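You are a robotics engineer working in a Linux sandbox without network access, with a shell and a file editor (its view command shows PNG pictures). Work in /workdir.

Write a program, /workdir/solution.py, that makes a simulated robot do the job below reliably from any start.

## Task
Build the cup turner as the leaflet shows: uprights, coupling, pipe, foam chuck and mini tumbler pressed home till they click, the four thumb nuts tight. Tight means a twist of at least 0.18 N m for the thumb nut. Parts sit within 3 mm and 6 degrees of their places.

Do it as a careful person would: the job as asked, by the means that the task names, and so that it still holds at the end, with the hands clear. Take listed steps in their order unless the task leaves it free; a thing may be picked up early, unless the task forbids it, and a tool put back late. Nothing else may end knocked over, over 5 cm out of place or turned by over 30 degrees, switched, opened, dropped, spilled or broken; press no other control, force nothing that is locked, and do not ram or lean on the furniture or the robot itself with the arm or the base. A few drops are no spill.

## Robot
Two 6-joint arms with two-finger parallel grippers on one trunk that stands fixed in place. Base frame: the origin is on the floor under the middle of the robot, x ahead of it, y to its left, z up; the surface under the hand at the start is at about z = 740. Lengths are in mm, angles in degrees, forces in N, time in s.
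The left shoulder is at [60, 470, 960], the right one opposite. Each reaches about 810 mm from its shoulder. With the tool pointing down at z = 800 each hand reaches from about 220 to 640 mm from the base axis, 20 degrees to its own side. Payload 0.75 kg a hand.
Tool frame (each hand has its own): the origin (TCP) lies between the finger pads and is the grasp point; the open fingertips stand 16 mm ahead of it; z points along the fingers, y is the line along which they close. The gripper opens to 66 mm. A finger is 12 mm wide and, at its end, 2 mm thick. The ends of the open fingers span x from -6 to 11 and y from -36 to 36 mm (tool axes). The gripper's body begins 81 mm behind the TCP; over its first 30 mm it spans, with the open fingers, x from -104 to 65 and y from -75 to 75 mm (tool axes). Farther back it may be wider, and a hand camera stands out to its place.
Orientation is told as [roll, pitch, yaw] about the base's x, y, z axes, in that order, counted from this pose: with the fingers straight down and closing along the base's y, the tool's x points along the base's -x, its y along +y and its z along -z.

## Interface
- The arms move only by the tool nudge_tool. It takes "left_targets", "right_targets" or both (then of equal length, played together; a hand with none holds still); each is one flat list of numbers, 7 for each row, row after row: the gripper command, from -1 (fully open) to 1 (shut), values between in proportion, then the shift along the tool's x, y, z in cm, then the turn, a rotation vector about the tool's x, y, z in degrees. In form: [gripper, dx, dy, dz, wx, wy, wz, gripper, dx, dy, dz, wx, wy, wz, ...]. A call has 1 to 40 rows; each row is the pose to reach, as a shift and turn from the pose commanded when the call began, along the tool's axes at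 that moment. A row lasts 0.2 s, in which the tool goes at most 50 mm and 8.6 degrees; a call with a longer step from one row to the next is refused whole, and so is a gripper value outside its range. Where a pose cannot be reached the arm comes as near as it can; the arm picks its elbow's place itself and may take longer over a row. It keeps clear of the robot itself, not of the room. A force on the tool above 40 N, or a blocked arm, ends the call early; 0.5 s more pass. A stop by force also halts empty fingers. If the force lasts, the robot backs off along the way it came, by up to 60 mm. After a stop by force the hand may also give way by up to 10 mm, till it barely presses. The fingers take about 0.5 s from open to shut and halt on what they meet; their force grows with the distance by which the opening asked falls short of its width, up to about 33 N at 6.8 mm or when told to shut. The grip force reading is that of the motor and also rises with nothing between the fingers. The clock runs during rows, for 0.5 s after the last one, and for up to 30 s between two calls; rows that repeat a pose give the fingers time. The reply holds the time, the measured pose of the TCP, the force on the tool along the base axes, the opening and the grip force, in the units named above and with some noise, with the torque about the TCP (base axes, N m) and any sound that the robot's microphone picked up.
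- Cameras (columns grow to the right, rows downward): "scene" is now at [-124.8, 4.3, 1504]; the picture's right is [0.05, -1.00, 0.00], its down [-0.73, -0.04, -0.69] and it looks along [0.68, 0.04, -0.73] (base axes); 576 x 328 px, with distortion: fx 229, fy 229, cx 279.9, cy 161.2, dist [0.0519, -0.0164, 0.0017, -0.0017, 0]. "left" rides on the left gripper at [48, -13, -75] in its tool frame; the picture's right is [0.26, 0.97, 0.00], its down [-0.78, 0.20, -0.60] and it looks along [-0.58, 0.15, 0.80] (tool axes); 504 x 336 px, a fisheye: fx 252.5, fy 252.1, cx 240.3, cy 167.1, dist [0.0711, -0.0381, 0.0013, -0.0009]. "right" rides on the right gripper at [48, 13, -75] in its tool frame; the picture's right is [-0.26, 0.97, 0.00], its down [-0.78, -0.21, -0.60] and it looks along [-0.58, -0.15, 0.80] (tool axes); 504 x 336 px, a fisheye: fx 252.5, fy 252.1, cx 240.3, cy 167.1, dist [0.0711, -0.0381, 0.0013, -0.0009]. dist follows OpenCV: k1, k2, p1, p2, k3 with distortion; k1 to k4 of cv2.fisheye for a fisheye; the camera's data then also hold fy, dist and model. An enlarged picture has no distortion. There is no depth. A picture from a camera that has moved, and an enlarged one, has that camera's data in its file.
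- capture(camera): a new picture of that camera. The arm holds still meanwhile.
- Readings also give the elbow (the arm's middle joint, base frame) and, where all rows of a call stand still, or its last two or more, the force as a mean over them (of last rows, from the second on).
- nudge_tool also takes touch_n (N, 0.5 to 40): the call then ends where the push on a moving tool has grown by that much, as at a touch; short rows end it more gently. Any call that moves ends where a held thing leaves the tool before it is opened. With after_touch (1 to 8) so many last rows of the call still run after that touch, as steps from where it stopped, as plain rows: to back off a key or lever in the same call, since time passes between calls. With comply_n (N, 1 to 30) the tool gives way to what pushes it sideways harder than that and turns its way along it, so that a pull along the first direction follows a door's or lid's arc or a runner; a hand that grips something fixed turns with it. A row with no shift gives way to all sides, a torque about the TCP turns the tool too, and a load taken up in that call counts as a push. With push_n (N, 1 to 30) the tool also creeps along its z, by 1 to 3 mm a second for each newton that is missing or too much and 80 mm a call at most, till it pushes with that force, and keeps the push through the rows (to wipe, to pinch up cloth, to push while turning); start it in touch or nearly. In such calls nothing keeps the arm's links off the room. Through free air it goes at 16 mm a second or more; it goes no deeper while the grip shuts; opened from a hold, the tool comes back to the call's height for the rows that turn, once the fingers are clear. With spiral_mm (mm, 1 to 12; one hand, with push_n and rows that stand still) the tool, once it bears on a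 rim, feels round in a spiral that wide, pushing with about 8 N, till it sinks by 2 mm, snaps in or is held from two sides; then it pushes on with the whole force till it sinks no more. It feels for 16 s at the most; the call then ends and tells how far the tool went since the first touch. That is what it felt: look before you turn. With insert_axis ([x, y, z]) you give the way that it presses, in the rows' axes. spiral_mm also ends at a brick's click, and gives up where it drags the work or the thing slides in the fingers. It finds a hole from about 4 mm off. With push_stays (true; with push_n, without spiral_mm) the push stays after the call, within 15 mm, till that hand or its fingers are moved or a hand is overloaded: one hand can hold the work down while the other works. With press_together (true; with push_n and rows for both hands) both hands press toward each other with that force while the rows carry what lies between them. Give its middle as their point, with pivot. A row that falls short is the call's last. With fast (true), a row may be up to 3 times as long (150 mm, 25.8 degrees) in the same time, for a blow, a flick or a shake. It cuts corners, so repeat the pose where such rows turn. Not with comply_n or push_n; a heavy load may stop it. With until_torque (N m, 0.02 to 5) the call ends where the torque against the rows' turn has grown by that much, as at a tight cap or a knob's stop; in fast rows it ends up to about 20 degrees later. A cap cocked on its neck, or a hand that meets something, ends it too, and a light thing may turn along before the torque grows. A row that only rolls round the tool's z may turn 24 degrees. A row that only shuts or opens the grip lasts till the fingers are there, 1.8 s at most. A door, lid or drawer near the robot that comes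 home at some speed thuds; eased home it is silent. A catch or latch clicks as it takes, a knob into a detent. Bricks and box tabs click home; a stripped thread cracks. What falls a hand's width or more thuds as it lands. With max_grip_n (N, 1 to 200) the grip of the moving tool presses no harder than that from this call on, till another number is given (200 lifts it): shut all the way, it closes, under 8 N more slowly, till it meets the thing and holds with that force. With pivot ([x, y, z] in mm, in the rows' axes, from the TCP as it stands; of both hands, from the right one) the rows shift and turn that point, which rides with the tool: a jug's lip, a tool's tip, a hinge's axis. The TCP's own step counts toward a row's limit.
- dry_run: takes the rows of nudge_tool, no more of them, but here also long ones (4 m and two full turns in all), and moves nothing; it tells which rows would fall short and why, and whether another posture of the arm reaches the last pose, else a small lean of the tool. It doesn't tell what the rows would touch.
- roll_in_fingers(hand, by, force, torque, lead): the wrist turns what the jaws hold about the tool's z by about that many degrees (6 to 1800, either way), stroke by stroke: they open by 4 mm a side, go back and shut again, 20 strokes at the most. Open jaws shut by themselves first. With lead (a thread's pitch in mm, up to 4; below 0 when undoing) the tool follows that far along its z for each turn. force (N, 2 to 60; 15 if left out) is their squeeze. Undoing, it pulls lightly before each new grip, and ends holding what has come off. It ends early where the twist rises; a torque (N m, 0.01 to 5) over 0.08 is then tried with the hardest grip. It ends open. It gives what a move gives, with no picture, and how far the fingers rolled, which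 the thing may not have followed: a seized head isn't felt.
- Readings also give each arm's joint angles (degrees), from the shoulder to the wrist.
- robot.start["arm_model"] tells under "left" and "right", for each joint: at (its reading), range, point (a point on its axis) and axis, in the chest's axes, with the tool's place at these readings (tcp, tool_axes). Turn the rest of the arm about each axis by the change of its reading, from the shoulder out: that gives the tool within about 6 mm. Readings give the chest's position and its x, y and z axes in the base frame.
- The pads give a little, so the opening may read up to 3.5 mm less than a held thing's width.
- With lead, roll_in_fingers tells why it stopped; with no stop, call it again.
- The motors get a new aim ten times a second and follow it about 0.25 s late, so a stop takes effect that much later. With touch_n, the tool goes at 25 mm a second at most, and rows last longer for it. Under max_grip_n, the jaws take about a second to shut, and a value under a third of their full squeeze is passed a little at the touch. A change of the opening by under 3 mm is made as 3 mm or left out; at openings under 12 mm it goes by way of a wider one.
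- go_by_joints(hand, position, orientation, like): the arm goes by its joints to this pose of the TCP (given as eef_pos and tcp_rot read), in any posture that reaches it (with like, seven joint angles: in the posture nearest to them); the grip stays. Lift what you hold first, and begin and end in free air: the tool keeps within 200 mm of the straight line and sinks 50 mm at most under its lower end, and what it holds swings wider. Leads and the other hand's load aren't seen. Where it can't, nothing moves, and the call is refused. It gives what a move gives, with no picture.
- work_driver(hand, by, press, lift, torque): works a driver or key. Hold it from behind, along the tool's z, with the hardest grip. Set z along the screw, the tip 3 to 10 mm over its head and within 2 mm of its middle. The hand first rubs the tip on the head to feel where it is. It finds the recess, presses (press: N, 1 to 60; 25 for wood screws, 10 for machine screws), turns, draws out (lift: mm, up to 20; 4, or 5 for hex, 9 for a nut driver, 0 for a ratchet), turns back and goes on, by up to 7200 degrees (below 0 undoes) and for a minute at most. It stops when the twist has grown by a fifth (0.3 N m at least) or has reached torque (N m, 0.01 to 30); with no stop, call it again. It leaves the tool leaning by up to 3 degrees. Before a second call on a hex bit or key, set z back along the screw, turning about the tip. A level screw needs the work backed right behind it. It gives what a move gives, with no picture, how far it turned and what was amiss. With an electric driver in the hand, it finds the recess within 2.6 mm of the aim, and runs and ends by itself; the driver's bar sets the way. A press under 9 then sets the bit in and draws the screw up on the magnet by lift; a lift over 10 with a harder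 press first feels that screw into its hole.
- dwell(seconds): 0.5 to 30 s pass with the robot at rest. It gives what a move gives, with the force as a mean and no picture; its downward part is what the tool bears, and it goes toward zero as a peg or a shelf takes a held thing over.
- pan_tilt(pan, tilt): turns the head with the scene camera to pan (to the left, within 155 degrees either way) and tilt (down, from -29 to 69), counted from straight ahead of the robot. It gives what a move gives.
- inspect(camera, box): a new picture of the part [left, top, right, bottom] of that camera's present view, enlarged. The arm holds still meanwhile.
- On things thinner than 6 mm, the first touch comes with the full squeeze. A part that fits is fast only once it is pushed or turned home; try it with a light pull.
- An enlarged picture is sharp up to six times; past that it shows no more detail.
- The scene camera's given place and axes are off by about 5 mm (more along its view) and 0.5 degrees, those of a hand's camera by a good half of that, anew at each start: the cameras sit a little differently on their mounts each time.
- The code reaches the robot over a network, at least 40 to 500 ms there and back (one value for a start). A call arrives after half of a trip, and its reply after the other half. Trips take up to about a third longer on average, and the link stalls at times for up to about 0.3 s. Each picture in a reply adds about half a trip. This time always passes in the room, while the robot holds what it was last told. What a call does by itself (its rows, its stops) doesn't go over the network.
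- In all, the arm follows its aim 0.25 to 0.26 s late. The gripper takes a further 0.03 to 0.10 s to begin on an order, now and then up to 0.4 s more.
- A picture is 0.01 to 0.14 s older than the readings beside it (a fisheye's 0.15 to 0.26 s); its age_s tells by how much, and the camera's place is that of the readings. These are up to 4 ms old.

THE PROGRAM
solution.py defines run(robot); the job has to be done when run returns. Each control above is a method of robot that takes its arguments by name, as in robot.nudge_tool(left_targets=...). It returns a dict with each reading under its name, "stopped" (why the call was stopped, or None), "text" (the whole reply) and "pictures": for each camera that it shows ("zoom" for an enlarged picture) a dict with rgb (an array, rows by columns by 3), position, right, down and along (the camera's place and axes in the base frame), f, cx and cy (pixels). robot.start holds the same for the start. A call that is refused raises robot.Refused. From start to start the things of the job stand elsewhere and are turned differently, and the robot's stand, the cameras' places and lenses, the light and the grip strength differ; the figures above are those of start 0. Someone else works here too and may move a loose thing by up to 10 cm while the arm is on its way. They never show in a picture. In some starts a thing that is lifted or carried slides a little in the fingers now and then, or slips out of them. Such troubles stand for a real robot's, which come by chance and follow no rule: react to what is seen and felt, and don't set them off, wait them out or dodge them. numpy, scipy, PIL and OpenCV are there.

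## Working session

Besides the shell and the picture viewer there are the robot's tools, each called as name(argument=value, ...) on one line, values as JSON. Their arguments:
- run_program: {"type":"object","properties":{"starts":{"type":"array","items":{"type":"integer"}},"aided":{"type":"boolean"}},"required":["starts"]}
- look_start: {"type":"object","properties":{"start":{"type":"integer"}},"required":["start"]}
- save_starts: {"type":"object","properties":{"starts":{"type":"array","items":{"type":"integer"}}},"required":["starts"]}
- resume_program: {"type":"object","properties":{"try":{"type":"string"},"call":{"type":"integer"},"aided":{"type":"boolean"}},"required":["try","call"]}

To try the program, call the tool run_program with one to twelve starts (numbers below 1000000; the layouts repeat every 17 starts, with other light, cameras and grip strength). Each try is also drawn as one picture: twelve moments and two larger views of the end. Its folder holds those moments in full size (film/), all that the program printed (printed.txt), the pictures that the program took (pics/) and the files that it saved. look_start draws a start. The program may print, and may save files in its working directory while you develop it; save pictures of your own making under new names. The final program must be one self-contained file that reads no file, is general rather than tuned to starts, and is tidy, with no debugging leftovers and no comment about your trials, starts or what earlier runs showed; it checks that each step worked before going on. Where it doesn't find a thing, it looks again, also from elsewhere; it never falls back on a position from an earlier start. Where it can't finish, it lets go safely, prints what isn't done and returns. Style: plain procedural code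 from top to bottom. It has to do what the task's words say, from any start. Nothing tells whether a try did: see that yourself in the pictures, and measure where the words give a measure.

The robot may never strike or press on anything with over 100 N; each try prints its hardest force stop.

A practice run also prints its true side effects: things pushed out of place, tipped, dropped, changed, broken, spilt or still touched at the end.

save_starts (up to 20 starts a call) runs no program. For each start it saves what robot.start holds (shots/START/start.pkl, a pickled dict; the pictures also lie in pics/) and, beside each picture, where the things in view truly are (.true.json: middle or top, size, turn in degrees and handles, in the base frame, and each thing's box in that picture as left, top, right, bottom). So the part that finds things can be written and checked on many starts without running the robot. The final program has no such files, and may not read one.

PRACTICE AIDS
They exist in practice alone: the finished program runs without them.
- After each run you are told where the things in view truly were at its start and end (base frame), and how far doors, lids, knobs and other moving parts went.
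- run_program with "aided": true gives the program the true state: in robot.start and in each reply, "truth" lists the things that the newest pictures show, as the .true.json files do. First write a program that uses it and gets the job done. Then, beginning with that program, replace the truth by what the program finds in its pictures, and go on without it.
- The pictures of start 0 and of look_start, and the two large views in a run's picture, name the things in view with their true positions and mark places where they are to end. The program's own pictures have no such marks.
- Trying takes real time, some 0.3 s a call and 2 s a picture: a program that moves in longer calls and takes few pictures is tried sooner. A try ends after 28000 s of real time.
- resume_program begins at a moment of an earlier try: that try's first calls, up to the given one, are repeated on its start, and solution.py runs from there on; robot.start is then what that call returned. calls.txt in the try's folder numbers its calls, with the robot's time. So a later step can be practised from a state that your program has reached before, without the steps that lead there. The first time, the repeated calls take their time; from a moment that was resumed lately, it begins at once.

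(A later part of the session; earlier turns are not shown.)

```bash
cd /workdir; awk -F'[][ ]' '$2>=128 && $2<=160' runs/052_start235/log.txt | cut -c1-170 | grep -v settle; echo; awk -F'[][ ]' '$2>=44 && $2<=280' runs/052_start234/log.txt | cut -c1-170 | grep -v "settle" | awk '/cord peg (left|right) sc/{ if (p) next; p=1; print; next} {p=0; print}'
```

```text
[128 243s]   push n2 f8 miss [-0.4  2.5  2.4  0.3 -0.1  0.1] tcp [312.2  25.4 815.2] F [ 1.1  3.2 16.7]
[129 244s]   work_in left 1.1 tcp [312.4  25.2 815.7] F [-1.1 -1.6 -0.2] M [0.07, 0.03, 0.02] w 6.6 g 32.0
[132 247s]   #102 base+ right sc 0.70 su 6 [ 0.1 -0.8 -0.1 -0.3  0.9  0.1] 0.2s
[132 247s]   #103 cord peg right sc 0.70 su 1 [ 0.3  0.4  0.6  0.1 -0.5  0. ] 0.1s
[132 247s]   look_in_seat True 0.70 [ 0.3  0.8  0.   0.4 -0.4  0. ]
[132 247s] SAVED 2 real 407 cpu 74 {'real_nudge_tool': 179, 'n_nudge_tool': 70, 'real_pan_tilt': 2, 'n_pan_tilt': 1, 'real_capture': 1, 'n_capture': 1, 'real_inspect': 10
[132 247s] === SEAT 2 drip pan
[132 247s] station [359.1 -41.6 738.7] base [359.1 -41.6 738.7] -90
[132 247s] PLAN drip pan right w 56 firm here tcp [ 456.9 -373.7  772.8] z [0.0, 0.0, -1.0] x [0.05, 1.0, 0.0] 0.1s
[134 251s]   #104 drip pan right sc 0.13 su 9 [-8.7 -3.6  1.1 -0.2  0.1  0.5] 0.4s
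[134 251s]   #105 search drip pan right sc 0.28 su 1 ov 0.18 [ 436.2 -380.8  755.2] up [0.07, 0.02, 1.0] 1.2s
[134 251s] PRINT Setback: the drip pan is not where it was.
[138 259s]   #106 left tray scene sc 0.80 su 1 [-1.5 -1.1 -0.2 -0.1  0.  -0.2] 0.2s
[139 259s]   #107 right tray scene sc 0.81 su 1 [-1.8  0.3 -0.2  0.1 -0.   0. ] 0.2s
[143 259s]   #108 search drip pan scene sc 0.67 su 0 ov 0.70 [ 437.5 -394.4  755.3] up [0.01, -0.01, 1.0] 1.8s
[143 259s] station [359.1 -41.6 738.7] base [359.1 -41.6 738.7] -90
[143 259s] PLAN drip pan right w 56  here tcp [ 435.4 -439.4  769.1] z [0.01, 0.01, -1.0] x [0.05, 1.0, 0.01] 1.4s
[145 268s]   #109 drip pan right sc 0.73 su 11 [ -4.5  -4.7 -11.7  -0.2  -0.2   0.1] 0.4s
[145 268s]   #110 search drip pan right sc 0.73 su -1 ov 0.47 [ 433.  -399.1  743.6] up [0.0, -0.01, 1.0] 1.7s
[145 268s] PRINT Setback: no grip on the drip pan leads to its place.
[148 282s] station [360.  -74.  738.7] base [359.1 -41.6 738.7] -90
[150 287s]   #111 base+ right sc 0.73 su 2 [ 0.5  1.6  1.1  0.3  0.1 -0. ] 0.4s
[153 292s]   shut tcp [311.6 -29.1 766.6] F [-0.3 -1.  -0.3] M [0.29, 0.08, 0.0] w 34.3 g 32.0
[159 300s]   #112 base+ right sc 0.72 su 1 [ 0.4  0.1  0.6  0.4  0.1 -0. ] 0.3s
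[159 300s] station [358.8 -74.9 738.7] base [358.8 -74.9 738.7] -90
[159 300s] PRINT Setback: no grip on the drip pan leads to its place.

[44 94s]   #62 search motor clamp scene sc 0.86 su 0 ov 0.55 [578.5 558.1 765.4] up [-0.0, 0.01, 1.0] 1.3s
[45 94s]   #63 search thumb nut scene sc 0.13 su 0 ov 0.00 [ 504.3 -103.   759.6] up [0.0, -0.75, 0.66] 2.9s
[46 94s]   #64 search thumb nut scene sc 0.69 su 0 ov 0.70 [470.2 -52.3 747.3] up [0.04, 0.04, 1.0] 2.1s
[47 94s]   #65 search thumb nut scene sc 0.09 su 1 ov 0.00 [ 502.8 -192.7  759.4] up [-0.05, -0.79, 0.61] 3.5s
[48 94s]   #66 search thumb nut scene sc 0.69 su 1 ov 0.72 [ 407.4 -150.3  748.2] up [0.03, 0.03, 1.0] 2.5s
[49 94s]   #67 search thumb nut scene sc 0.75 su 0 ov 0.77 [ 462.7 -281.1  755.6] up [-0.03, 0.01, 1.0] 2.8s
[52 94s] surveyed 
[52 94s] SAVED 0 real 206 cpu 43 {'real_nudge_tool': 56, 'n_nudge_tool': 14, 'real_pan_tilt': 2, 'n_pan_tilt': 1, 'real_capture': 1, 'n_capture': 1, 'real_inspect': 66, '
[52 94s] === SEAT 0 cord peg
[52 94s] station [446.  160.  739.6] base [591.9 191.8 739.6] 149
[54 128s]   #68 base+ left sc 0.74 su 0 [ 0.5 -0.  -0.3  0.  -0.2 -0.1] 0.3s
[57 134s]   shut tcp [576.6 145.4 769.8] F [-0.9  0.9 -0.1] M [-0.16, 0.19, -0.06] w 34.2 g 30.8
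[63 146s]   #69 base+ left sc 0.75 su 0 [ 0.2 -0.2 -0.2  0.1  0.   0.1] 0.3s
[63 146s] station [445.1 159.8 739.6] base [445.1 159.8 739.6] -90
[63 146s] PLAN cord peg right w 8 firm here tcp [ 552.4 -261.3  818.6] z [0.0, 0.0, -1.0] x [-0.27, 0.96, 0.0] 6.0s
[66 160s]   #70 cord peg right sc 0.80 su 12 [-3.  -6.8 -2.9 -0.  -0.6  0.8] 0.2s
[72 171s]   shut tcp [ 549.3 -267.9  816. ] F [ 3.5  1.4 -0.3] M [-0.06, 0.11, 0.02] w 6.6 g 31.2
[73 173s] PLAN cord peg right w 8 firm air tcp [476.9 -23.3 937.9] z [-0.0, 1.0, 0.0] x [-0.87, -0.0, 0.5] 7.8s
[75 185s]   #71 cord peg right sc 0.45 su 39 [-1.5 -1.8 -1.2 -0.3  0.  -0.5] 0.2s
[75 185s]   held seen True [   7.2   -1.    -1.4    1.1   -0.2 -165. ]
[75 185s] PLAN cord peg left w 8 firm air tcp [474.9  41.3 950. ] z [-0.01, -1.0, 0.01] x [-0.86, 0.0, -0.51] 0.8s
[77 192s]   #73 cord peg left sc 0.60 su 4 [ 5.5 -0.8  0.6  0.6  0.   1. ] 0.2s
[83 202s]   shut tcp [479.1  39.9 949.5] F [-0.6  0.5 -0.1] M [-0.12, -0.03, -0.09] w 6.8 g 31.0
[85 205s] PLAN cord peg left w 8 firm seat tcp [486.4 221.6 814.2] z [-0.0, -0.02, -1.0] x [0.97, 0.26, -0.01] 1.2s
[88 216s]   #74 base+ left sc 0.90 su 2 [-0.6 -0.7 -1.8 -0.3  0.1  0.1] 0.2s
[88 216s]   #75 cord peg left sc 0.54 su 6 [-0.8 -0.8  0.1 -0.9 -0.6  0. ] 0.1s
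[88 216s]   held seen True [   7.5   -4.7   52.6 -109.2 -142.2    0.7]
[90 221s] PRINT Setback: something is in the hand's way.
[92 223s] PLAN cord peg left w 8 firm seat tcp [487.1 221.7 799.5] z [-0.01, -0.01, -1.0] x [0.97, 0.26, -0.02] 0.8s
[94 226s]   #77 base+ left sc 0.90 su 1 [ 0.3  0.2 -1.6 -0.2  0.1  0. ] 0.2s
[94 226s]   #78 cord peg left sc 0.67 su 4 [-1.2 -0.6  0.4 -0.9  2.6  0. ] 0.1s
[94 226s]   held seen True [  4.5  -4.3  52.3 108.6 141.4   1.7]
[96 230s] PRINT Setback: something is in the hand's way.
[98 232s] PLAN cord peg left w 8 firm seat tcp [487.7 222.1 799.3] z [0.03, 0.01, -1.0] x [0.96, 0.26, 0.03] 0.9s
[100 234s]   #79 base+ left sc 0.90 su 2 [-0.1  0.2 -2.  -0.1  0.2 -0. ] 0.2s
[100 234s]   #80 cord peg left sc 0.33 su 9 [ 2.8  0.7  0.4  1.1 -4.6 -0.1] 0.1s
[100 234s]   held seen True [  13.1   -4.5   52.  -106.9 -139.3    5.4]
[105 243s]   #89 base+ left sc 0.87 su 1 [ 0.3 -0.3 -1.2 -0.2  0.1  0. ] 0.2s
[105 243s]   #90 cord peg left sc 0.27 su 18 [ 3.6  1.1 -0.5  2.  -6.5 -0. ] 0.1s
[105 243s]   held seen True [  15.2   -5.    52.3 -105.8 -137.7    6.7]
[115 257s]   #99 base+ left sc 0.87 su 1 [-0.1  0.1 -1.3 -0.3  0.1  0. ] 0.2s
[115 257s]   #100 cord peg left sc 0.07 su 0 [-0.3  0.  -0.   0.  -0.4  0. ] 0.1s
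[115 257s]   held seen False [  15.2   -5.    52.3 -105.8 -137.7    6.7]
[115 257s] PRINT Setback: the cord peg is not seen in the fingers.
[117 262s] PLAN cord peg left w 8  air tcp [480.6  20.9 935.9] z [0.13, -0.99, -0.04] x [-0.96, -0.13, 0.25] 6.6s
[119 275s]   #109 cord peg left sc 0.03 su 0 [ 0.2 -0.1  0.  -0.2 -0.   0.2] 0.1s
[119 275s]   held seen True [  12.3   -4.7   55.2 -108.8 -141.7    1.2]
[119 275s] PLAN cord peg right w 8 firm air tcp [475.  -36.5 935.9] z [-0.1, 0.97, -0.22] x [-0.01, 0.22, 0.98] 6.7s
[121 289s]   #118 cord peg right sc 0.22 su 10 [-3.3  4.6  5.4 -1.5 -0.1 -0.7] 0.2s
[121 289s] PRINT Setback: the cord peg is not where it was.
[123 292s] PLAN cord peg left w 8  air tcp [483.2  22.6 935.4] z [0.03, -1.0, -0.01] x [-0.97, -0.03, 0.26] 8.1s
[126 306s]   #119 cord peg left sc 0.09 su 0 [-0.2  0.1  0.   0.1  0.  -0.2] 0.2s
[126 306s]   held seen True [-11.7  -5.1  26.6  79.7 105.3  42.2]
[126 306s] PRINT Setback: no grip on the cord peg leads to its place.
[128 326s] station [454.   88.  739.6] base [444.7 159.  739.6] -90
[130 331s]   #126 cord peg left sc 0.06 su 1 [ 0.1 -0.   1.   1.4  0.9 -0.4] 0.2s
[130 331s]   held seen False [-11.7  -5.1  26.6  79.7 105.3  42.2]
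[138 348s]   #135 base+ left sc 0.67 su 0 [ 0.5  0.2  0.3  0.  -0.  -0.2] 0.4s
[142 355s]   shut tcp [397.9 164.  766.4] F [-0.4  0.2 -0. ] M [0.02, 0.14, 0.02] w 34.2 g 31.3
[148 365s]   #136 base+ left sc 0.55 su 5 [-0.   0.2  3.2 -0.3 -0.1  0.3] 0.5s
[148 365s] station [452.6  91.7 739.6] base [452.6  91.7 739.6] -89
[148 365s] PLAN cord peg right w 8 firm here tcp [ 553.  -297.2  818.6] z [0.0, 0.0, -1.0] x [-0.27, 0.96, 0.0] 7.9s
[151 382s]   #137 cord peg right sc 0.77 su 12 [-3.2 -6.7 -2.8  0.2 -0.6 -0.7] 0.3s
[155 389s]   shut tcp [ 549.8 -303.3  815.9] F [ 1.6  0.3 -0.1] M [-0.02, 0.13, -0.01] w 6.6 g 30.7
[156 391s] PLAN cord peg right w 8 firm air tcp [475.6 -22.8 937.9] z [0.0, 1.0, -0.0] x [-0.71, 0.0, 0.71] 8.3s
[158 404s]   #138 cord peg right sc 0.41 su 25 [-2.4 -0.8  0.7  3.7  0.1  1. ] 0.2s
[158 404s]   held seen True [   5.5   -1.5   -1.1   -5.4   -2.1 -164.8]
[158 404s] PLAN cord peg left w 8 firm air tcp [474.5  42.4 953.8] z [0.01, -1.0, -0.06] x [-0.87, 0.02, -0.5] 1.0s
[160 411s]   #140 cord peg left sc 0.52 su 11 [ 7.  -0.8 -1.  -3.3  0.1 -0.8] 0.2s
[165 419s]   shut tcp [481.6  42.4 950. ] F [ 0.3 -0.5 -0.5] M [-0.12, -0.01, -0.03] w 6.6 g 30.2
[167 423s] PLAN cord peg left w 8 firm seat tcp [507.3 164.3 814.6] z [0.02, -0.06, -1.0] x [-1.0, -0.02, -0.02] 1.3s
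[170 433s]   #141 base+ left sc 0.80 su 2 [ 0.5 -0.1  1.3 -0.3 -0.1  0.5] 0.2s
[170 433s]   #142 cord peg left sc 0.28 su 9 [-3.3 -0.2 -1.3 -0.8  0.5 -0. ] 0.1s
[170 433s]   held seen True [ 12.5  -6.   67.1 126.7 126.8  -4.5]
[175 441s]   #151 base+ left sc 0.80 su 1 [ 0.2 -0.1  1.1 -0.1 -0.2  0.1] 0.2s
[175 441s]   #152 cord peg left sc 0.24 su 8 [-3.6 -0.2 -0.9  0.4  1.5 -0.1] 0.2s
[175 441s]   held seen False [ 13.3  -5.4  66.6 126.4 126.7  -6.8]
[175 441s] PRINT Setback: the cord peg is not seen in the fingers.
[177 446s] station [453.5  91.4 739.6] base [453.5  91.4 739.6] -89
[177 446s] PLAN cord peg left w 8  air tcp [462.2  23.7 943.4] z [-0.02, -1.0, -0.07] x [0.97, -0.04, 0.26] 8.8s
[179 462s]   #161 cord peg left sc 0.29 su 23 [-2.7  1.   0.1 -1.7  0.5 -4.1] 0.2s
[179 462s]   held seen True [  4.2  -3.2  64.9 123.1 122.8  -3.8]
[179 462s] PLAN cord peg right w 8 firm air tcp [466.6 -40.4 949.7] z [0.1, 1.0, -0.01] x [-0.86, 0.08, -0.5] 8.1s
[181 477s]   #170 cord peg right sc 0.34 su 1 [-2.9 -0.1 -0.1  0.3 -0.  -0.4] 0.2s
[184 482s]   shut tcp [462.2 -38.3 953.4] F [-1.4 -0.3  2.3] M [0.27, -0.01, 0.15] w 7.2 g 31.1
[186 486s] PLAN cord peg right w 8 firm air tcp [471.9 -24.6 942.3] z [0.01, 1.0, -0.0] x [-0.87, 0.01, -0.5] 9.9s
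[189 504s]   #171 cord peg right sc 0.65 su 9 [-1.9 -0.7 -0.2 -0.6 -0.1  1.5] 0.1s
[189 504s]   held seen True [  1.2  -5.7   0.9   1.4   1.9 104.8]
[189 504s] PLAN cord peg left w 8 firm air tcp [471.9  43.5 950.3] z [0.03, -1.0, 0.01] x [-0.87, -0.03, -0.5] 1.0s
[191 510s]   #172 cord peg left sc 0.55 su 2 [ 1.7 -4.  -1.1  0.3 -0.  -0.2] 0.2s
[196 519s]   shut tcp [474.4  38.6 950.4] F [ 1.7 -0.6 -0.2] M [-0.08, 0.0, -0.06] w 6.6 g 30.6
[198 522s] PLAN cord peg left w 8 firm seat tcp [496.  156.1 810.2] z [0.0, -0.0, -1.0] x [1.0, 0.03, 0.0] 1.2s
[201 534s]   #173 base+ left sc 0.83 su 2 [-1.5  0.5 -0.7 -0.4 -0.  -0.6] 0.3s
[201 534s]   #174 cord peg left sc 0.70 su 16 [ 2.2 -0.5  1.4 -1.7  1.9 -0. ] 0.1s
[201 534s]   held seen True [   5.7    2.3   59.7 -109.2  142.2   -3.6]
[204 538s]   #175 base+ left sc 0.86 su 2 [ 0.3 -0.8  2.1  0.2 -0.   0. ] 0.2s
[204 538s]   #176 cord peg left sc 0.63 su 13 [ 2.7 -0.5  1.4 -1.2  0.4 -0. ] 0.1s
[204 538s]   held seen True [   7.1    2.    59.8  109.5 -142.6    1.6]
[214 552s]   #177 base+ left sc 0.83 su 2 [-0.6 -0.1  2.  -0.   0.1 -0.1] 0.2s
[214 552s]   #178 cord peg left sc 0.77 su 8 [ 2.7 -0.3  0.2 -0.9  0.2 -0. ] 0.2s
[214 552s]   held seen True [   7.1    1.7   61.   109.6 -142.6    1.1]
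[221 561s]   #179 base+ left sc 0.91 su 3 [-0.1 -0.5  2.6  0.2 -0.2 -0.1] 0.2s
[221 561s]   #180 cord peg left sc 0.75 su 7 [ 2.8 -0.2 -0.1 -0.5  0.1 -0. ] 0.1s
[221 561s]   held seen True [   7.4    1.3   61.3  109.6 -142.7    0.4]
[228 572s]   push n2 f0 miss [ 2.1 -1.4  5.9 -0.2 -0.4 -0.1] tcp [493.5 153.2 831. ] F [-7.1  7.6  8.5]
[229 576s]   push n13 f4 miss [ 0.3 -1.1  0.8 -0.1  0.  -0.1] tcp [492.2 153.3 830.9] F [1.1 2.7 7.5]
[230 577s]   push n1 f4 miss [ 0.9 -1.1  2.3 -0.  -0.2  0.1] tcp [492.5 153.2 830.6] F [ 2.2  0.1 14.4]
[231 580s]   push n13 f8 miss [-0.4 -1.5  1.1 -0.   0.1 -0.2] tcp [491.6 152.8 830.8] F [-4.2  4.6  7. ]
[232 582s]   push n1 f8 miss [-0.2 -1.2  2.3 -0.   0.1 -0.2] tcp [491.8 153.1 830.6] F [ 3.6 -0.7  9.2]
[233 585s]   push n13 f12 miss [ -4.6   1.8 -10.    0.8   1.1  -0.1] tcp [488.5 155.2 819.6] F [-4.4  5.5  2.5]
[234 586s]   work_in left 7.1 tcp [488.5 155.1 819.7] F [-1.2  3.   0. ] M [0.02, -0.1, 0.01] w 6.6 g 31.1
[235 588s]   back_out tcp [489.9 154.4 830.2] F [ 5.3 -1.2  0.3] M [0.26, 0.11, 0.03] w 6.6 g 31.2
[235 588s] PRINT Setback: the cord peg did not go in.
[237 590s] station [451.5  90.6 739.6] base [451.5  90.6 739.6] -89
[237 590s] PLAN cord peg left w 8 firm seat tcp [493.9 151.6 810.3] z [-0.0, 0.01, -1.0] x [0.86, 0.51, 0.0] 0.9s
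[239 594s]   #181 base+ left sc 0.85 su 3 [ 2.7  0.7  1.1  0.1 -0.  -0.8] 0.2s
[239 594s]   #182 cord peg left sc 0.75 su 24 [ 4.8  2.1  0.1  1.3 -5.  -0.1] 0.1s
[239 594s]   held seen True [  12.7    2.2   60.8  107.  -139.    -3.2]
[247 605s]   #183 base+ left sc 0.87 su 2 [ 1.1 -0.3  1.6  0.1 -0.1 -0.1] 0.2s
[247 605s]   #184 cord peg left sc 0.77 su 27 [ 5.   2.  -0.2  0.9 -5.  -0.2] 0.2s
[247 605s]   held seen True [  12.7    2.5   60.7  106.9 -138.9   -2.6]
[251 610s]   #185 base+ left sc 0.80 su 0 [-0.2  0.2  0.1  0.  -0.   0. ] 0.2s
[251 610s]   #186 cord peg left sc 0.77 su 27 [ 4.9  2.  -0.   1.  -5.1 -0.2] 0.1s
[251 610s]   held seen True [  12.7    2.5   60.6  106.9 -138.8   -2.8]
[252 612s]   push n2 f0 miss [-1.6  1.8 -2.9  0.2  0.1  0.1] tcp [497.1 153.  822. ] F [-6.3  3.8  0.9]
[253 614s]   push n2 f0 miss [-0.7  1.3 -1.3  0.2  0.1  0. ] tcp [498.  152.6 815.7] F [-7.2  6.   4.6]
[254 615s]   push n2 f0 miss [ 0.2  0.5  4.6 -0.  -0.1  0.2] tcp [498.6 152.  815.3] F [-1.5  2.2 14.9]
[255 617s]   push n1 f4 miss [ 0.6  0.4  2.6 -0.1 -0.  -0. ] tcp [499.1 152.1 815.3] F [-7.3  7.1 11.5]
[256 618s]   push n1 f8 miss [ 1.9  0.8  2.   0.  -0.3  0.3] tcp [500.1 152.3 814.8] F [-4.6  4.3 14.9]
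[257 619s]   work_in left 4.9 tcp [499.8 152.6 815.1] F [0.4 0.1 7.1] M [0.04, 0.03, 0.01] w 6.6 g 30.9
[260 622s]   #187 base+ left sc 0.79 su 9 [-1.6  0.8  0.8 -1.1 -0.2  0.1] 0.3s
[260 622s]   #188 cord peg left sc 0.74 su 1 [ 0.4  0.3  0.6  0.1 -0.3 -0.1] 0.2s
[260 622s]   look_in_seat True 0.74 [ 0.   0.3 -0.  -0.3 -0.2  0.1]
[260 622s] SAVED 1 real 983 cpu 179 {'real_nudge_tool': 612, 'n_nudge_tool': 189, 'real_pan_tilt': 2, 'n_pan_tilt': 1, 'real_capture': 1, 'n_capture': 1, 'real_inspect': 
[260 622s] === SEAT 1 cord peg
[260 622s] station [453.7  91.3 739.6] base [453.7  91.3 739.6] -90
[260 622s] PRINT Setback: no grip on the cord peg leads to its place.
[263 650s] station [446.  154.  739.6] base [453.7  91.3 739.6] -90
[265 655s]   #189 base+ left sc 0.71 su 1 [ 0.2  0.6  0.6 -0.3 -0.1 -0.3] 0.4s
[270 664s]   shut tcp [406.7 102.5 767.7] F [ 0.  -0.1  0.2] M [0.23, -0.16, 0.05] w 34.2 g 31.1
[276 673s]   #190 base+ left sc 0.80 su 0 [ 0.2 -0.6 -0.1  0.1 -0.2  0.3] 0.3s
[276 673s] station [444.4 155.6 739.6] base [444.4 155.6 739.6] -90
[276 673s] PRINT Setback: no grip on the cord peg leads to its place.
[279 696s] station [454.  136.  739.6] base [444.4 155.6 739.6] -90
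```

```bash
cd /workdir; grep -h "calibrated" runs/05[12]*/log.txt | cut -c1-200; awk -F'[][ ]' '$2<=38' runs/052_start234/log.txt | cut -c1-150 | head -50; python tools/mont.py /tmp/m.jpg 3 0.9 runs/052_start235/ov/{104,109}.jpg runs/052_start234/ov/{071,073,075,076}.jpg; sed -n '/^def calibrate/,/^def survey_parts/p' src/h_survey.py
```

```text
[37 96s] calibrated {'left': [-0.8, 0.1, -0.2, 2.4, 0.7, -1.6], 'right': [0.6, -0.3, 0.4, -1.0, -0.5, -0.6]} table 739.4 front 406
[37 104s] calibrated {'left': [0.8, -0.3, -0.0, -4.1, -0.6, 1.3], 'right': [-0.2, 0.1, 0.0, -1.5, 2.0, -1.9]} table 738.7 front 296
[40 101s] calibrated {'left': [-0.2, 0.1, -0.4, 0.6, 1.6, -2.5], 'right': [1.4, 0.3, -0.7, -3.3, 1.4, -4.1]} table 740.3 front 248
[38 103s] calibrated {'left': [0.2, -0.3, -0.0, -2.2, -0.1, -1.4], 'right': [-0.6, -0.5, 0.4, 0.5, 1.6, -2.3]} table 740.6 front 242
[37 81s] calibrated {'left': [-0.5, 0.3, -0.7, 1.9, 1.1, -3.4], 'right': [0.5, 0.2, -0.2, -0.8, -1.1, -2.9]} table 739.7 front 250
[38 106s] calibrated {'left': [-1.0, -0.1, -0.0, 1.9, 0.6, -0.1], 'right': [-1.0, 0.0, -0.6, 2.0, 3.5, -2.3]} table 740.2 front 346
[37 89s] calibrated {'left': [-0.1, -0.1, -0.1, -0.8, -0.9, -2.0], 'right': [-0.1, -0.1, -0.0, -0.7, 0.4, 2.0]} table 740.2 front 252
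[37 85s] calibrated {'left': [0.8, 0.1, -0.9, -1.1, 1.7, -3.8], 'right': [-0.6, -0.5, -0.0, 2.9, -0.7, -2.1]} table 740.4 front 246
[38 94s] calibrated {'left': [-0.3, 0.2, -0.4, 2.4, 0.7, -1.4], 'right': [0.6, -1.1, 1.1, -0.8, -0.9, -0.9]} table 739.6 front 384
[37 91s] calibrated {'left': [0.8, -0.5, 0.3, -4.1, -0.7, 1.0], 'right': [-0.1, 0.2, -0.1, -1.5, 2.1, -1.9]} table 738.7 front 298
[37 82s] calibrated {'left': [0.8, 0.0, -0.1, -2.2, -1.0, 1.3], 'right': [0.4, 0.4, -0.5, -1.5, -0.2, -1.5]} table 739.7 front 290
[37 83s] calibrated {'left': [2.8, -0.4, -0.0, -6.7, 0.9, 0.1], 'right': [-0.0, -0.3, 0.3, 0.3, -0.8, -3.5]} table 739.8 front 248
[40 94s] calibrated {'left': [-1.1, 0.0, -0.1, 2.2, -0.9, 1.7], 'right': [-0.3, -0.2, 0.4, -0.0, 0.4, -4.1]} table 739.6 front 300
[39 89s] calibrated {'left': [0.2, -0.5, 0.4, -2.4, -0.2, 2.6], 'right': [-0.2, -0.1, 0.3, -1.3, 2.4, 0.2]} table 739.1 front 350
[37 102s] calibrated {'left': [-0.6, 0.1, -0.3, 1.9, 0.6, 3.0], 'right': [0.5, 0.2, -0.6, -0.7, 0.1, -1.2]} table 740.0 front 300
[37 89s] calibrated {'left': [0.8, -0.2, 0.2, -2.3, 0.4, -2.1], 'right': [0.7, 0.0, -0.3, -1.8, 0.8, -0.2]} table 739.6 front 350
[8 8s]   #1 search base scene sc 0.81 su 12 ov 0.58 [580.  177.3 745.7] up [0.01, 0.0, 1.0] 1.6s
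[9 8s]   #2 search left tray scene sc 0.53 su 3 ov 0.37 [586.3 450.5 814.3] up [0.0, -0.0, 1.0] 1.4s
[10 8s]   #3 search left tray scene sc 0.52 su 3 ov 0.37 [586.  450.3 814.6] up [0.0, -0.0, 1.0] 1.5s
[11 8s]   #4 search right tray scene sc 0.60 su 1 ov 0.38 [ 583.1 -213.6  778.9] up [-0.0, -0.0, 1.0] 1.8s
[13 8s]   #5 search leaflet scene sc 0.79 su 19 ov 0.20 [936.1 232.  860. ] up [0.0, 0.0, 1.0] 0.6s
[14 8s]   #6 base+ scene sc 0.89 su 0 [ 1.2  0.2 -1.2  0.1  0.2  0.1] 0.4s
[15 8s]   #7 left tray+ scene sc 0.56 su 0 [ 2.6  1.7 -2.8  0.2  0.   0. ] 0.5s
[16 8s]   #8 right tray+ scene sc 0.63 su 0 [ 1.5 -0.9 -2.8  0.4  0.5  0.3] 0.5s
[18 29s]   #9 fingers+ left sc 0.74 su 1 [ 2.4 -3.2  2.1  0.1 -0.1  0. ] 0.3s
[18 29s]   #10 base+ left sc 0.82 su 1 [ 6.6  3.1 -0.8 -1.   1.7 -0.8] 0.4s
[20 33s]   #11 fingers+ left sc 0.75 su 0 [ 0.1 -0.  -0.   0.2 -0.1 -0. ] 0.3s
[20 33s]   #12 base+ left sc 0.82 su 0 [-0.4  0.4 -0.8  0.1 -0.1  0.1] 0.5s
[22 42s]   #13 fingers+ left sc 0.69 su 0 [ 0.   0.1  0.  -0.2  0.   0. ] 0.3s
[22 42s]   #14 base+ left sc 0.77 su 0 [-0.4 -1.3  2.1 -0.2  0.2 -0.3] 0.5s
[24 46s]   #15 fingers+ left sc 0.72 su 0 [-0.  -0.  -0.1 -0.1 -0.1 -0.1] 0.2s
[24 46s]   #16 base+ left sc 0.82 su 0 [-0.   0.4 -0.2 -0.2  0.2 -0. ] 0.3s
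[26 50s]   #17 fingers+ left sc 0.69 su 0 [ 0.  -0.  -0.2  0.  -0.1 -0.1] 0.3s
[26 50s]   #18 left tray+ left sc 0.58 su 1 [-2.1 -1.3  3.1 -0.7  0.6  0.3] 0.6s
[29 63s]   #19 fingers+ right sc 0.59 su 0 [-1.2 -0.  -0.4  0.   0.   0.1] 0.2s
[29 63s]   #20 base+ right sc 0.83 su 1 [ 0.9  4.7 -8.9  0.6  1.5 -0.6] 0.3s
[31 70s]   #21 fingers+ right sc 0.65 su 0 [-0.2 -0.1  0.1 -0.2 -0.1 -0. ] 0.2s
[31 70s]   #22 base+ right sc 0.84 su 0 [ 7.8 -6.9  1.  -0.3 -0.2 -0.5] 0.3s
[33 78s]   #23 fingers+ right sc 0.58 su 0 [ 0.2  0.  -0.1 -0.1 -0.1 -0.1] 0.2s
[33 78s]   #24 base+ right sc 0.83 su 0 [-0.7  2.4 -1.  -0.1 -0.6 -0.4] 0.3s
[35 83s]   #25 fingers+ right sc 0.67 su 1 [-0.  -0.2  0.1 -0.2  0.1  0.1] 0.2s
[35 83s]   #26 base+ right sc 0.78 su 0 [ 0.7 -0.1  2.   0.1 -0.2  0.2] 0.2s
[37 90s]   #27 fingers+ right sc 0.52 su 0 [-0.1  0.1  0.   0.1 -0.1 -0. ] 0.2s
[37 90s]   #28 right tray+ right sc 0.64 su 0 [-4.9 -2.2 -0.2 -0.   0.3 -0.2] 0.4s
[38 94s]   #29 base+ scene sc 0.89 su 0 [-0.2 -0.2 -0.7  0.2  0.1 -0.1] 0.3s
[38 94s]   #30 left tray+ scene sc 0.56 su 0 [ 0.7  0.2  0.6  0.2 -0.5 -0.2] 0.3s
[38 94s]   #31 right tray+ scene sc 0.63 su 0 [-0.5  0.6  1.2  0.2 -0.3  0.2] 0.4s
[38 94s]   #32 base+ left sc 0.82 su 0 [-0.  -0.3  0.2 -0.1  0.   0. ] 0.3s
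[38 94s]   #33 base+ left sc 0.82 su 0 [-0.   0.  -0.3  0.2 -0.2  0. ] 0.3s
[38 94s]   #34 base+ left sc 0.77 su 0 [ 0.1  0.1  0.4  0.   0.  -0.1] 0.3s
[38 94s]   #35 base+ left sc 0.82 su 0 [ 0.1  0.2 -0.2 -0.1  0.1 -0. ] 0.3s
[38 94s]   #36 left tray+ left sc 0.58 su 1 [-1.3 -0.4  2.7 -0.5  0.3  0.1] 0.4s
[38 94s]   #37 base+ right sc 0.83 su 0 [-0.2  0.7 -1.4 -0.2 -0.5 -0.3] 0.5s
[38 94s]   #38 base+ right sc 0.84 su 1 [ 0.9 -1.1 -0.5  0.5  0.1  0.6] 0.3s
[38 94s]   #39 base+ right sc 0.83 su 0 [-0.3  1.2 -1.  -0.1 -0.5 -0.2] 0.3s
[38 94s]   #40 base+ right sc 0.78 su 0 [ 0.5 -0.   0.9  0.1 -0.   0.2] 0.2s
[38 94s]   #41 right tray+ right sc 0.65 su 0 [-0.3 -0.5  0.7  0.2  0.  -0.1] 0.3s
[38 94s] calibrated {'left': [-0.3, 0.2, -0.4, 2.4, 0.7, -1.4], 'right': [0.6, -1.1, 1.1, -0.8, -0.9, -0.9]} table 739.6 front 384
     base [592. 192. 753.] up [0. 0. 1.] 
     left tray [596. 466. 753.] up [0. 0. 1.] 
     right tray [ 600. -201.  753.] up [0. 0. 1.] 
     leaflet [936. 232. 860.] up [0. 0. 1.] 
     motor upright [687. 548. 823.] up [0. 0. 1.] 
     pipe upright [687. 475. 816.] up [-0.  0.  1.] 
     motor [686. 398. 777.] up [-1. -0. -0.] 
     coupling [567. 398. 770.] up [-1. -0.  0.] 
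def calibrate():
    """Looks at the fingers, the base and the trays from postures that differ as much as possible, and solves for the errors."""
    given = dict(scene=world["scene"], table=world["table"], **{hand: arms[hand]["mount"] for hand in HANDS},
                 **{kind: the(kind)["pose"] for kind in LANDMARKS})
    models = {kind: model_of(the(kind)) for kind in LANDMARKS}
    x, sightings = np.zeros(len(SPREADS)), []
    for kind in LANDMARKS:
        view = snap("scene", outline_of(models[kind], the(kind)["pose"], 10))
        sightings.append(dict(view=view, kind=kind, model=models[kind]))
        measure(sightings[-1], doubt_of(8, 2))
    for hand in HANDS:
        postures, bare = [joints(hand)], []
        for kind, away in (("base", 330), ("base", 280), ("base", 330), ("base", 280), (hand + " tray", 380)):
            T, q = viewpoints(hand, middle_of(the(kind)), away, 70)
            novelty = norm((q[:, None] - postures) * [1, 1, 1, 1, 1, 0.3]).min(1) - 0.12 * np.abs(q - joints(hand)).max(1)
            travel(hand, T[np.argmax(novelty - 1e3 * (T[:, 2, 3] < world["table"] + 190))], 60)
            postures.append(joints(hand))
            view = snap(hand, around(apply(tool_pose(hand) @ arms[hand]["mount"], 100 * Z), 80))
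            sightings += [dict(view=view, read=arms[hand]["read"], kind="fingers", model=fingers(arms[hand]["opening"])),
                          dict(view=aimed_at(view, the(kind)), read=arms[hand]["read"], kind=kind, model=models[kind])]
            measure(sightings[-2], doubt_of(4, 0.4))
            measure(sightings[-1], doubt_of(18, 3.5) if len(postures) < 4 else doubt_of(9, 1.5))
            x = adjust(x, given, sightings)
            bare.append(shade_around(view, the(kind)))
        world["table shade"][hand] = np.median(np.vstack(bare), 0)
        park(hand)
    for sighting in sightings:
        if sighting["kind"] != "fingers":
            measure(sighting, doubt_of(4, 1))
    adjust(x, given, sightings)
    for kind in LANDMARKS:
        the(kind)["doubt"] = doubt_of((1, 1, 0.3), (0.1, 0.1, 0.3))


def survey_parts():
```

View /tmp/m.jpg

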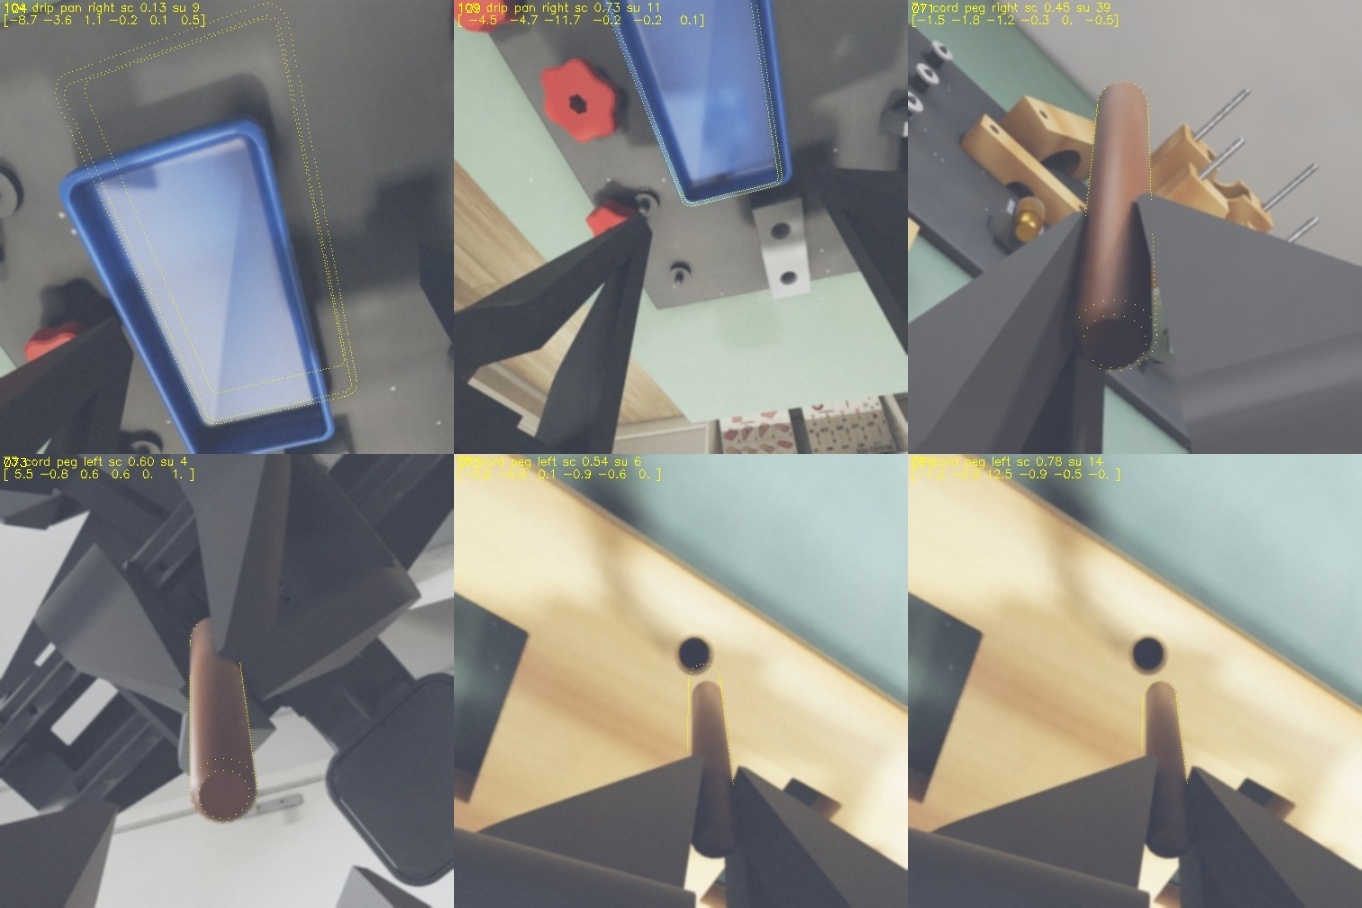

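```bash
cd /workdir; wc -l src/*.py; cat src/j_handle.py
```

```text
   112 src/a_head.py
   155 src/b_solids.py
   132 src/c_parts.py
   140 src/d_vision.py
   223 src/e_arms.py
   152 src/f_paths.py
   282 src/g_look.py
   174 src/h_survey.py
   206 src/i_grips.py
   219 src/j_handle.py
   119 src/k_base.py
   303 src/l_fit.py
   110 src/m_run.py
  2327 total


# ---------------------------------------------------------------- handling things

SOFT_GRIPS = {"foam chuck": 36.0}       # the opening to ask for, where the full squeeze would flatten a thing


def level(T):
    return shift(*T[:2, 3], world["table"]) @ turn(Z, heading(T))


def missed(thing, how="is not where it was"):
    thing["misses"].append(middle_of(thing))
    return Lost(f"the {thing['kind']} {how}", thing)


def fit_base(view, doubt=2.0):
    """The pose of the base, with all that is on it, as a view shows it. Each time it was found again, a poorer fit will do."""
    base, fits = the("base"), []
    for spread in (doubt, 4 * doubt):
        fits.append(fit_near([aimed_at(view, base, *mounted())], model_of(base), level(base["pose"]),
                             doubt_of((spread, spread, 1.5), (0.4, 0.4, spread / 2.5))))
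        if fits[-1]["score"] > 0.42:
            break
    best = fits[-1] if merit(fits[-1]) > merit(fits[0]) + 0.06 else fits[0]
    misses = misses_near(base, middle_of(base))
    if best["score"] < (0.25 - 0.06 * misses if misses or best["surprise"] < 4 and best is fits[0] else 0.4):
        raise missed(base)
    return best["pose"]


def look_at(hand, thing):
    """Tells from the hand's camera how a loose thing lies."""
    model, middle = MODELS[thing["kind"]], middle_of(thing)
    if thing["kind"] == "base":
        put(thing, fit_base(snap(hand, around(apply(tool_pose(hand), (STANDOFF + 25) * Z), 100)), 3))
        return
    reach = 8 + reach_of(thing["doubt"])
    view = snap(hand, outline_of(model, thing["pose"], reach))
    fit = fit_near([aimed_at(view, thing)], model, thing["pose"], thing["doubt"] + doubt_of((2.5, 2.5, 1.0), 1))
    plain = fit["score"] > 0.45 and model["radius"] > 50
    if "stopover" not in thing and (fit["score"] < 0.45 or not thing["sure"]):
        fit = search(view, thing, middle, reach + 2, dict(fit, surprise=fit["surprise"] - 12 * (thing["sure"] or thing["kind"] != "thumb nut")))
    if fit["score"] < (0.22 if plain else 0.24 if misses_near(thing, middle) or "stopover" in thing else 0.33):
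        raise missed(thing)
    thing.update(pose=fit["pose"], doubt=fit["doubt"], sure=fit["pose"][:3, 2] @ thing["pose"][:3, 2] > 0)


def held_outline(hand):
    """Points that bound the held thing, with room for a swing about the pads."""
    thing = arms[hand]["held"]
    return outline_of(MODELS[thing["kind"]], thing["pose"], 6 + 0.3 * norm(middle_of(thing) - apply(tool_pose(hand), TIP)))


def fit_held(hand, views):
    """Tells how the held thing sits in the fingers, and whether it was seen there at all.
    It is taken to have slid or swung only if that explains the views much better; small corrections do not add up."""
    thing, tool, best = arms[hand]["held"], tool_pose(hand), dict(score=0.2)
    model, pads, views = MODELS[thing["kind"]], apply(tool, TIP - 4 * Z), [aimed_at(view, thing) for view in views]
    stages = [(0, 1, 0, 1), (0, 4, 0.1, 0.6), (0, 9, 0.15, 0.4)] + [(s * angle, 4, 0.15, 0.36) for angle in (25, 50, 75) for s in SIDES]
    for angle, slip, gain, enough in stages:
        if best["score"] < enough:
            guess = turn(tool[:3, 1], angle, pads) @ tool @ thing["anchor"]
            swing = np.r_[np.radians(np.cross(tool[:3, 1], apply(guess, model["middle"]) - pads)), tool[:3, 1]]
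            fit = fit_near(views, model, guess, doubt_of((1.2 * slip, 0.3, 1.2 * slip), (0.8, 0.3, 0.8), tool) + np.outer(swing, swing) * (2 * slip) ** 2)
            best = dict(fit, slid=slip > 1) if fit["score"] > best["score"] + gain else best
    if "pose" in best:
        thing.update({"pose": best["pose"], "in hand": inverse(tool) @ best["pose"]})
        thing["anchor"] = thing["in hand" if best["slid"] else "anchor"]
    return best["score"] > 0.27


def has_slid(thing, taken):
    return norm(step_between(taken, thing["in hand"], MODELS[thing["kind"]]["middle"]) * [1, 1, 1, 0.6, 0.6, 0.6]) > 5


def holds(hand, kind, grip):
    """Whether the shut fingers stand as far apart as the grip should keep them. On a soft thing they first close till they feel it."""
    arm = arms[hand]
    while kind in SOFT_GRIPS and arm["squeeze"] < 2 and arm["grip"] < 0.1:
        set_opening(hand, 33 * (1 - arm["grip"]) - 3.2)
    return grip["width"] / 2 < arm["opening"] < grip["width"] + 4 and arm["squeeze"] > 1.2


def check_hold(hand):
    thing = arms[hand]["held"]
    if not holds(hand, thing["kind"], thing["grip"]):
        arms[hand]["held"] = None
        thing.pop("stopover", None)
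        raise Lost(f"the {thing['kind']} slipped out", thing)


def withdraw(hand):
    glide(hand, tool_pose(hand) @ shift(0, 0, -STANDOFF), 80)


def let_go(hand):
    """Opens the fingers a little and draws them back."""
    arms[hand]["held"] = None
    set_opening(hand, max(arms[hand]["gripped"], arms[hand]["opening"]) + 10)
    withdraw(hand)


def take(hand, thing, grip, tool, way_out):
    """Looks at a thing from just before a grip and takes it. Where it lies other than thought, it is only looked at."""
    G = inverse(thing["pose"]) @ tool
    arms[hand]["grip"] = 1 - open_width(grip) / 33
    travel(hand, tool @ shift(0, 0, -STANDOFF))
    look_at(hand, thing)
    tools = thing["pose"] @ symmetries(thing["kind"]) @ G
    steps = np.array([step_between(tool, T, np.zeros(3)) for T in tools])
    best = np.argmin(norm(steps))
    if norm(steps[best, :3]) > 12 or norm(steps[best, 3:]) > 14:
        return
    tool = tools[best]
    try:
        settle(hand, tool @ shift(0, 0, -18), TIP, tool[:3, 2], 1.5, 3)
        glide(hand, tool, 50)
        settle(hand, tool, TIP, tool[:3, 2], 1.0, 1.0)
    except Setback as setback:
        thing["failed"].append(tool)
        raise missed(thing, f"was not reached, as {setback}") from setback
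    miss = to_vector(inverse(tool_pose(hand)) @ tool)
    set_opening(hand, SOFT_GRIPS.get(thing["kind"], 0))
    if not holds(hand, thing["kind"], grip):
        thing["failed"].append(tool)
        set_opening(hand, open_width(grip))
        glide(hand, tool @ shift(0, 0, -STANDOFF))
        raise missed(thing, "was missed by the fingers")
    taken = from_vector(miss * [1, 0, 1, 0, 1, 0]) @ inverse(tool) @ thing["pose"]
    thing.update({"grip": grip, "in hand": taken, "anchor": taken})
    arms[hand].update(held=thing, gripped=grip["width"])
    thing.pop("seat", None)
    if thing.pop("stopover", None):
        let_go(other(hand))
    elif way_out.any():
        glide(hand, shift(way_out) @ tool_pose(hand), 50)
        check_hold(hand)
    thing.pop("way out", None)
    if "swings" in grip:
        follow(hand, through([joints(hand), raised(hand, joints(hand), tool[2, 3] + 110)]), 50)
        check_hold(hand)
        fit_held(hand, [snap(hand, held_outline(hand))])


def set_down(hand, place, tool):
    """Brings the held thing to a stopover: holds it out for the other hand, or stands it on the ground.
    If it has slid on the way, it stays in the hand."""
    thing = arms[hand]["held"]
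    kind, taken = thing["kind"], thing["in hand"]
    travel(hand, shift(place["way out"]) @ tool)
    check_hold(hand)
    seen = fit_held(hand, [snap(hand, held_outline(hand))])
    if "divide" in place:
        thing.update(stopover=dict(place, pose=thing["pose"]), doubt=doubt_of(2, 1))
    elif not has_slid(thing, taken):
        tool = tool @ taken @ inverse(thing["in hand"])
        settle(hand, shift(4 * Z) @ tool, apply(thing["in hand"], MODELS[kind]["middle"]), Z, 1.5, 1.2)
        glide(hand, shift(-Z) @ tool, 20, False)
        let_go(hand)
        thing.update(pose=let_down(kind, thing["pose"], -Z), doubt=doubt_of((1.5, 1.5, 0.5), 3), sure=seen)


def put_away(hand):
    """Sets down what a hand holds, wherever there is room for it."""
    thing = arms[hand]["held"]
    if not thing:
        return
    for place in itertools.chain.from_iterable(stopovers(thing)):
        (cost,), (tool,) = grip_costs(hand, thing, [present_grip(thing)], place)
        if np.isfinite(cost) and "divide" not in place:
            thing.pop("stopover", None)
            set_down(hand, place, tool)
            if not arms[hand]["held"]:
                return
    raise Setback(f"there is no place to put the {thing['kind']}")


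def in_the_way(thing):
    """The loose part that keeps the hands from a thing, if there is one."""
    if any(arm["held"] for arm in arms.values()) or easiest_grip(thing):
        return None
    for part in standing_things(thing, the("base"), *mounted()):
        if part["kind"] in GRIPS and easiest_grip(part):
            place, part["pose"] = part["pose"], None
            freed, part["pose"] = easiest_grip(thing), place
            if freed:
                return part
    return None


def set_aside(part):
    hand, grip, tool = easiest_grip(part)
    make_room(hand)
    take(hand, part, grip, tool, 25 * Z)
    put_away(hand)


def bring(thing, seat):
    """Gets a thing into a hand with a grip that fits its seat; gives the hand and its pose at the seat."""
    for _ in range(14):
        if part := in_the_way(thing):
            set_aside(part)
            continue
        hand, grip, place, tool = plan(thing, seat)
        if "stopover" not in thing:
            make_room(hand)
        if place is seat:
            return hand, tool
        if arms[hand]["held"] is thing:
            set_down(hand, place, tool)
        else:
            take(hand, thing, grip, tool, place["way out"])
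    raise Setback(f"the {thing['kind']} could not be brought to its place")


def make_room(hand):
    if not arms[other(hand)]["held"]:
        park(other(hand))
```

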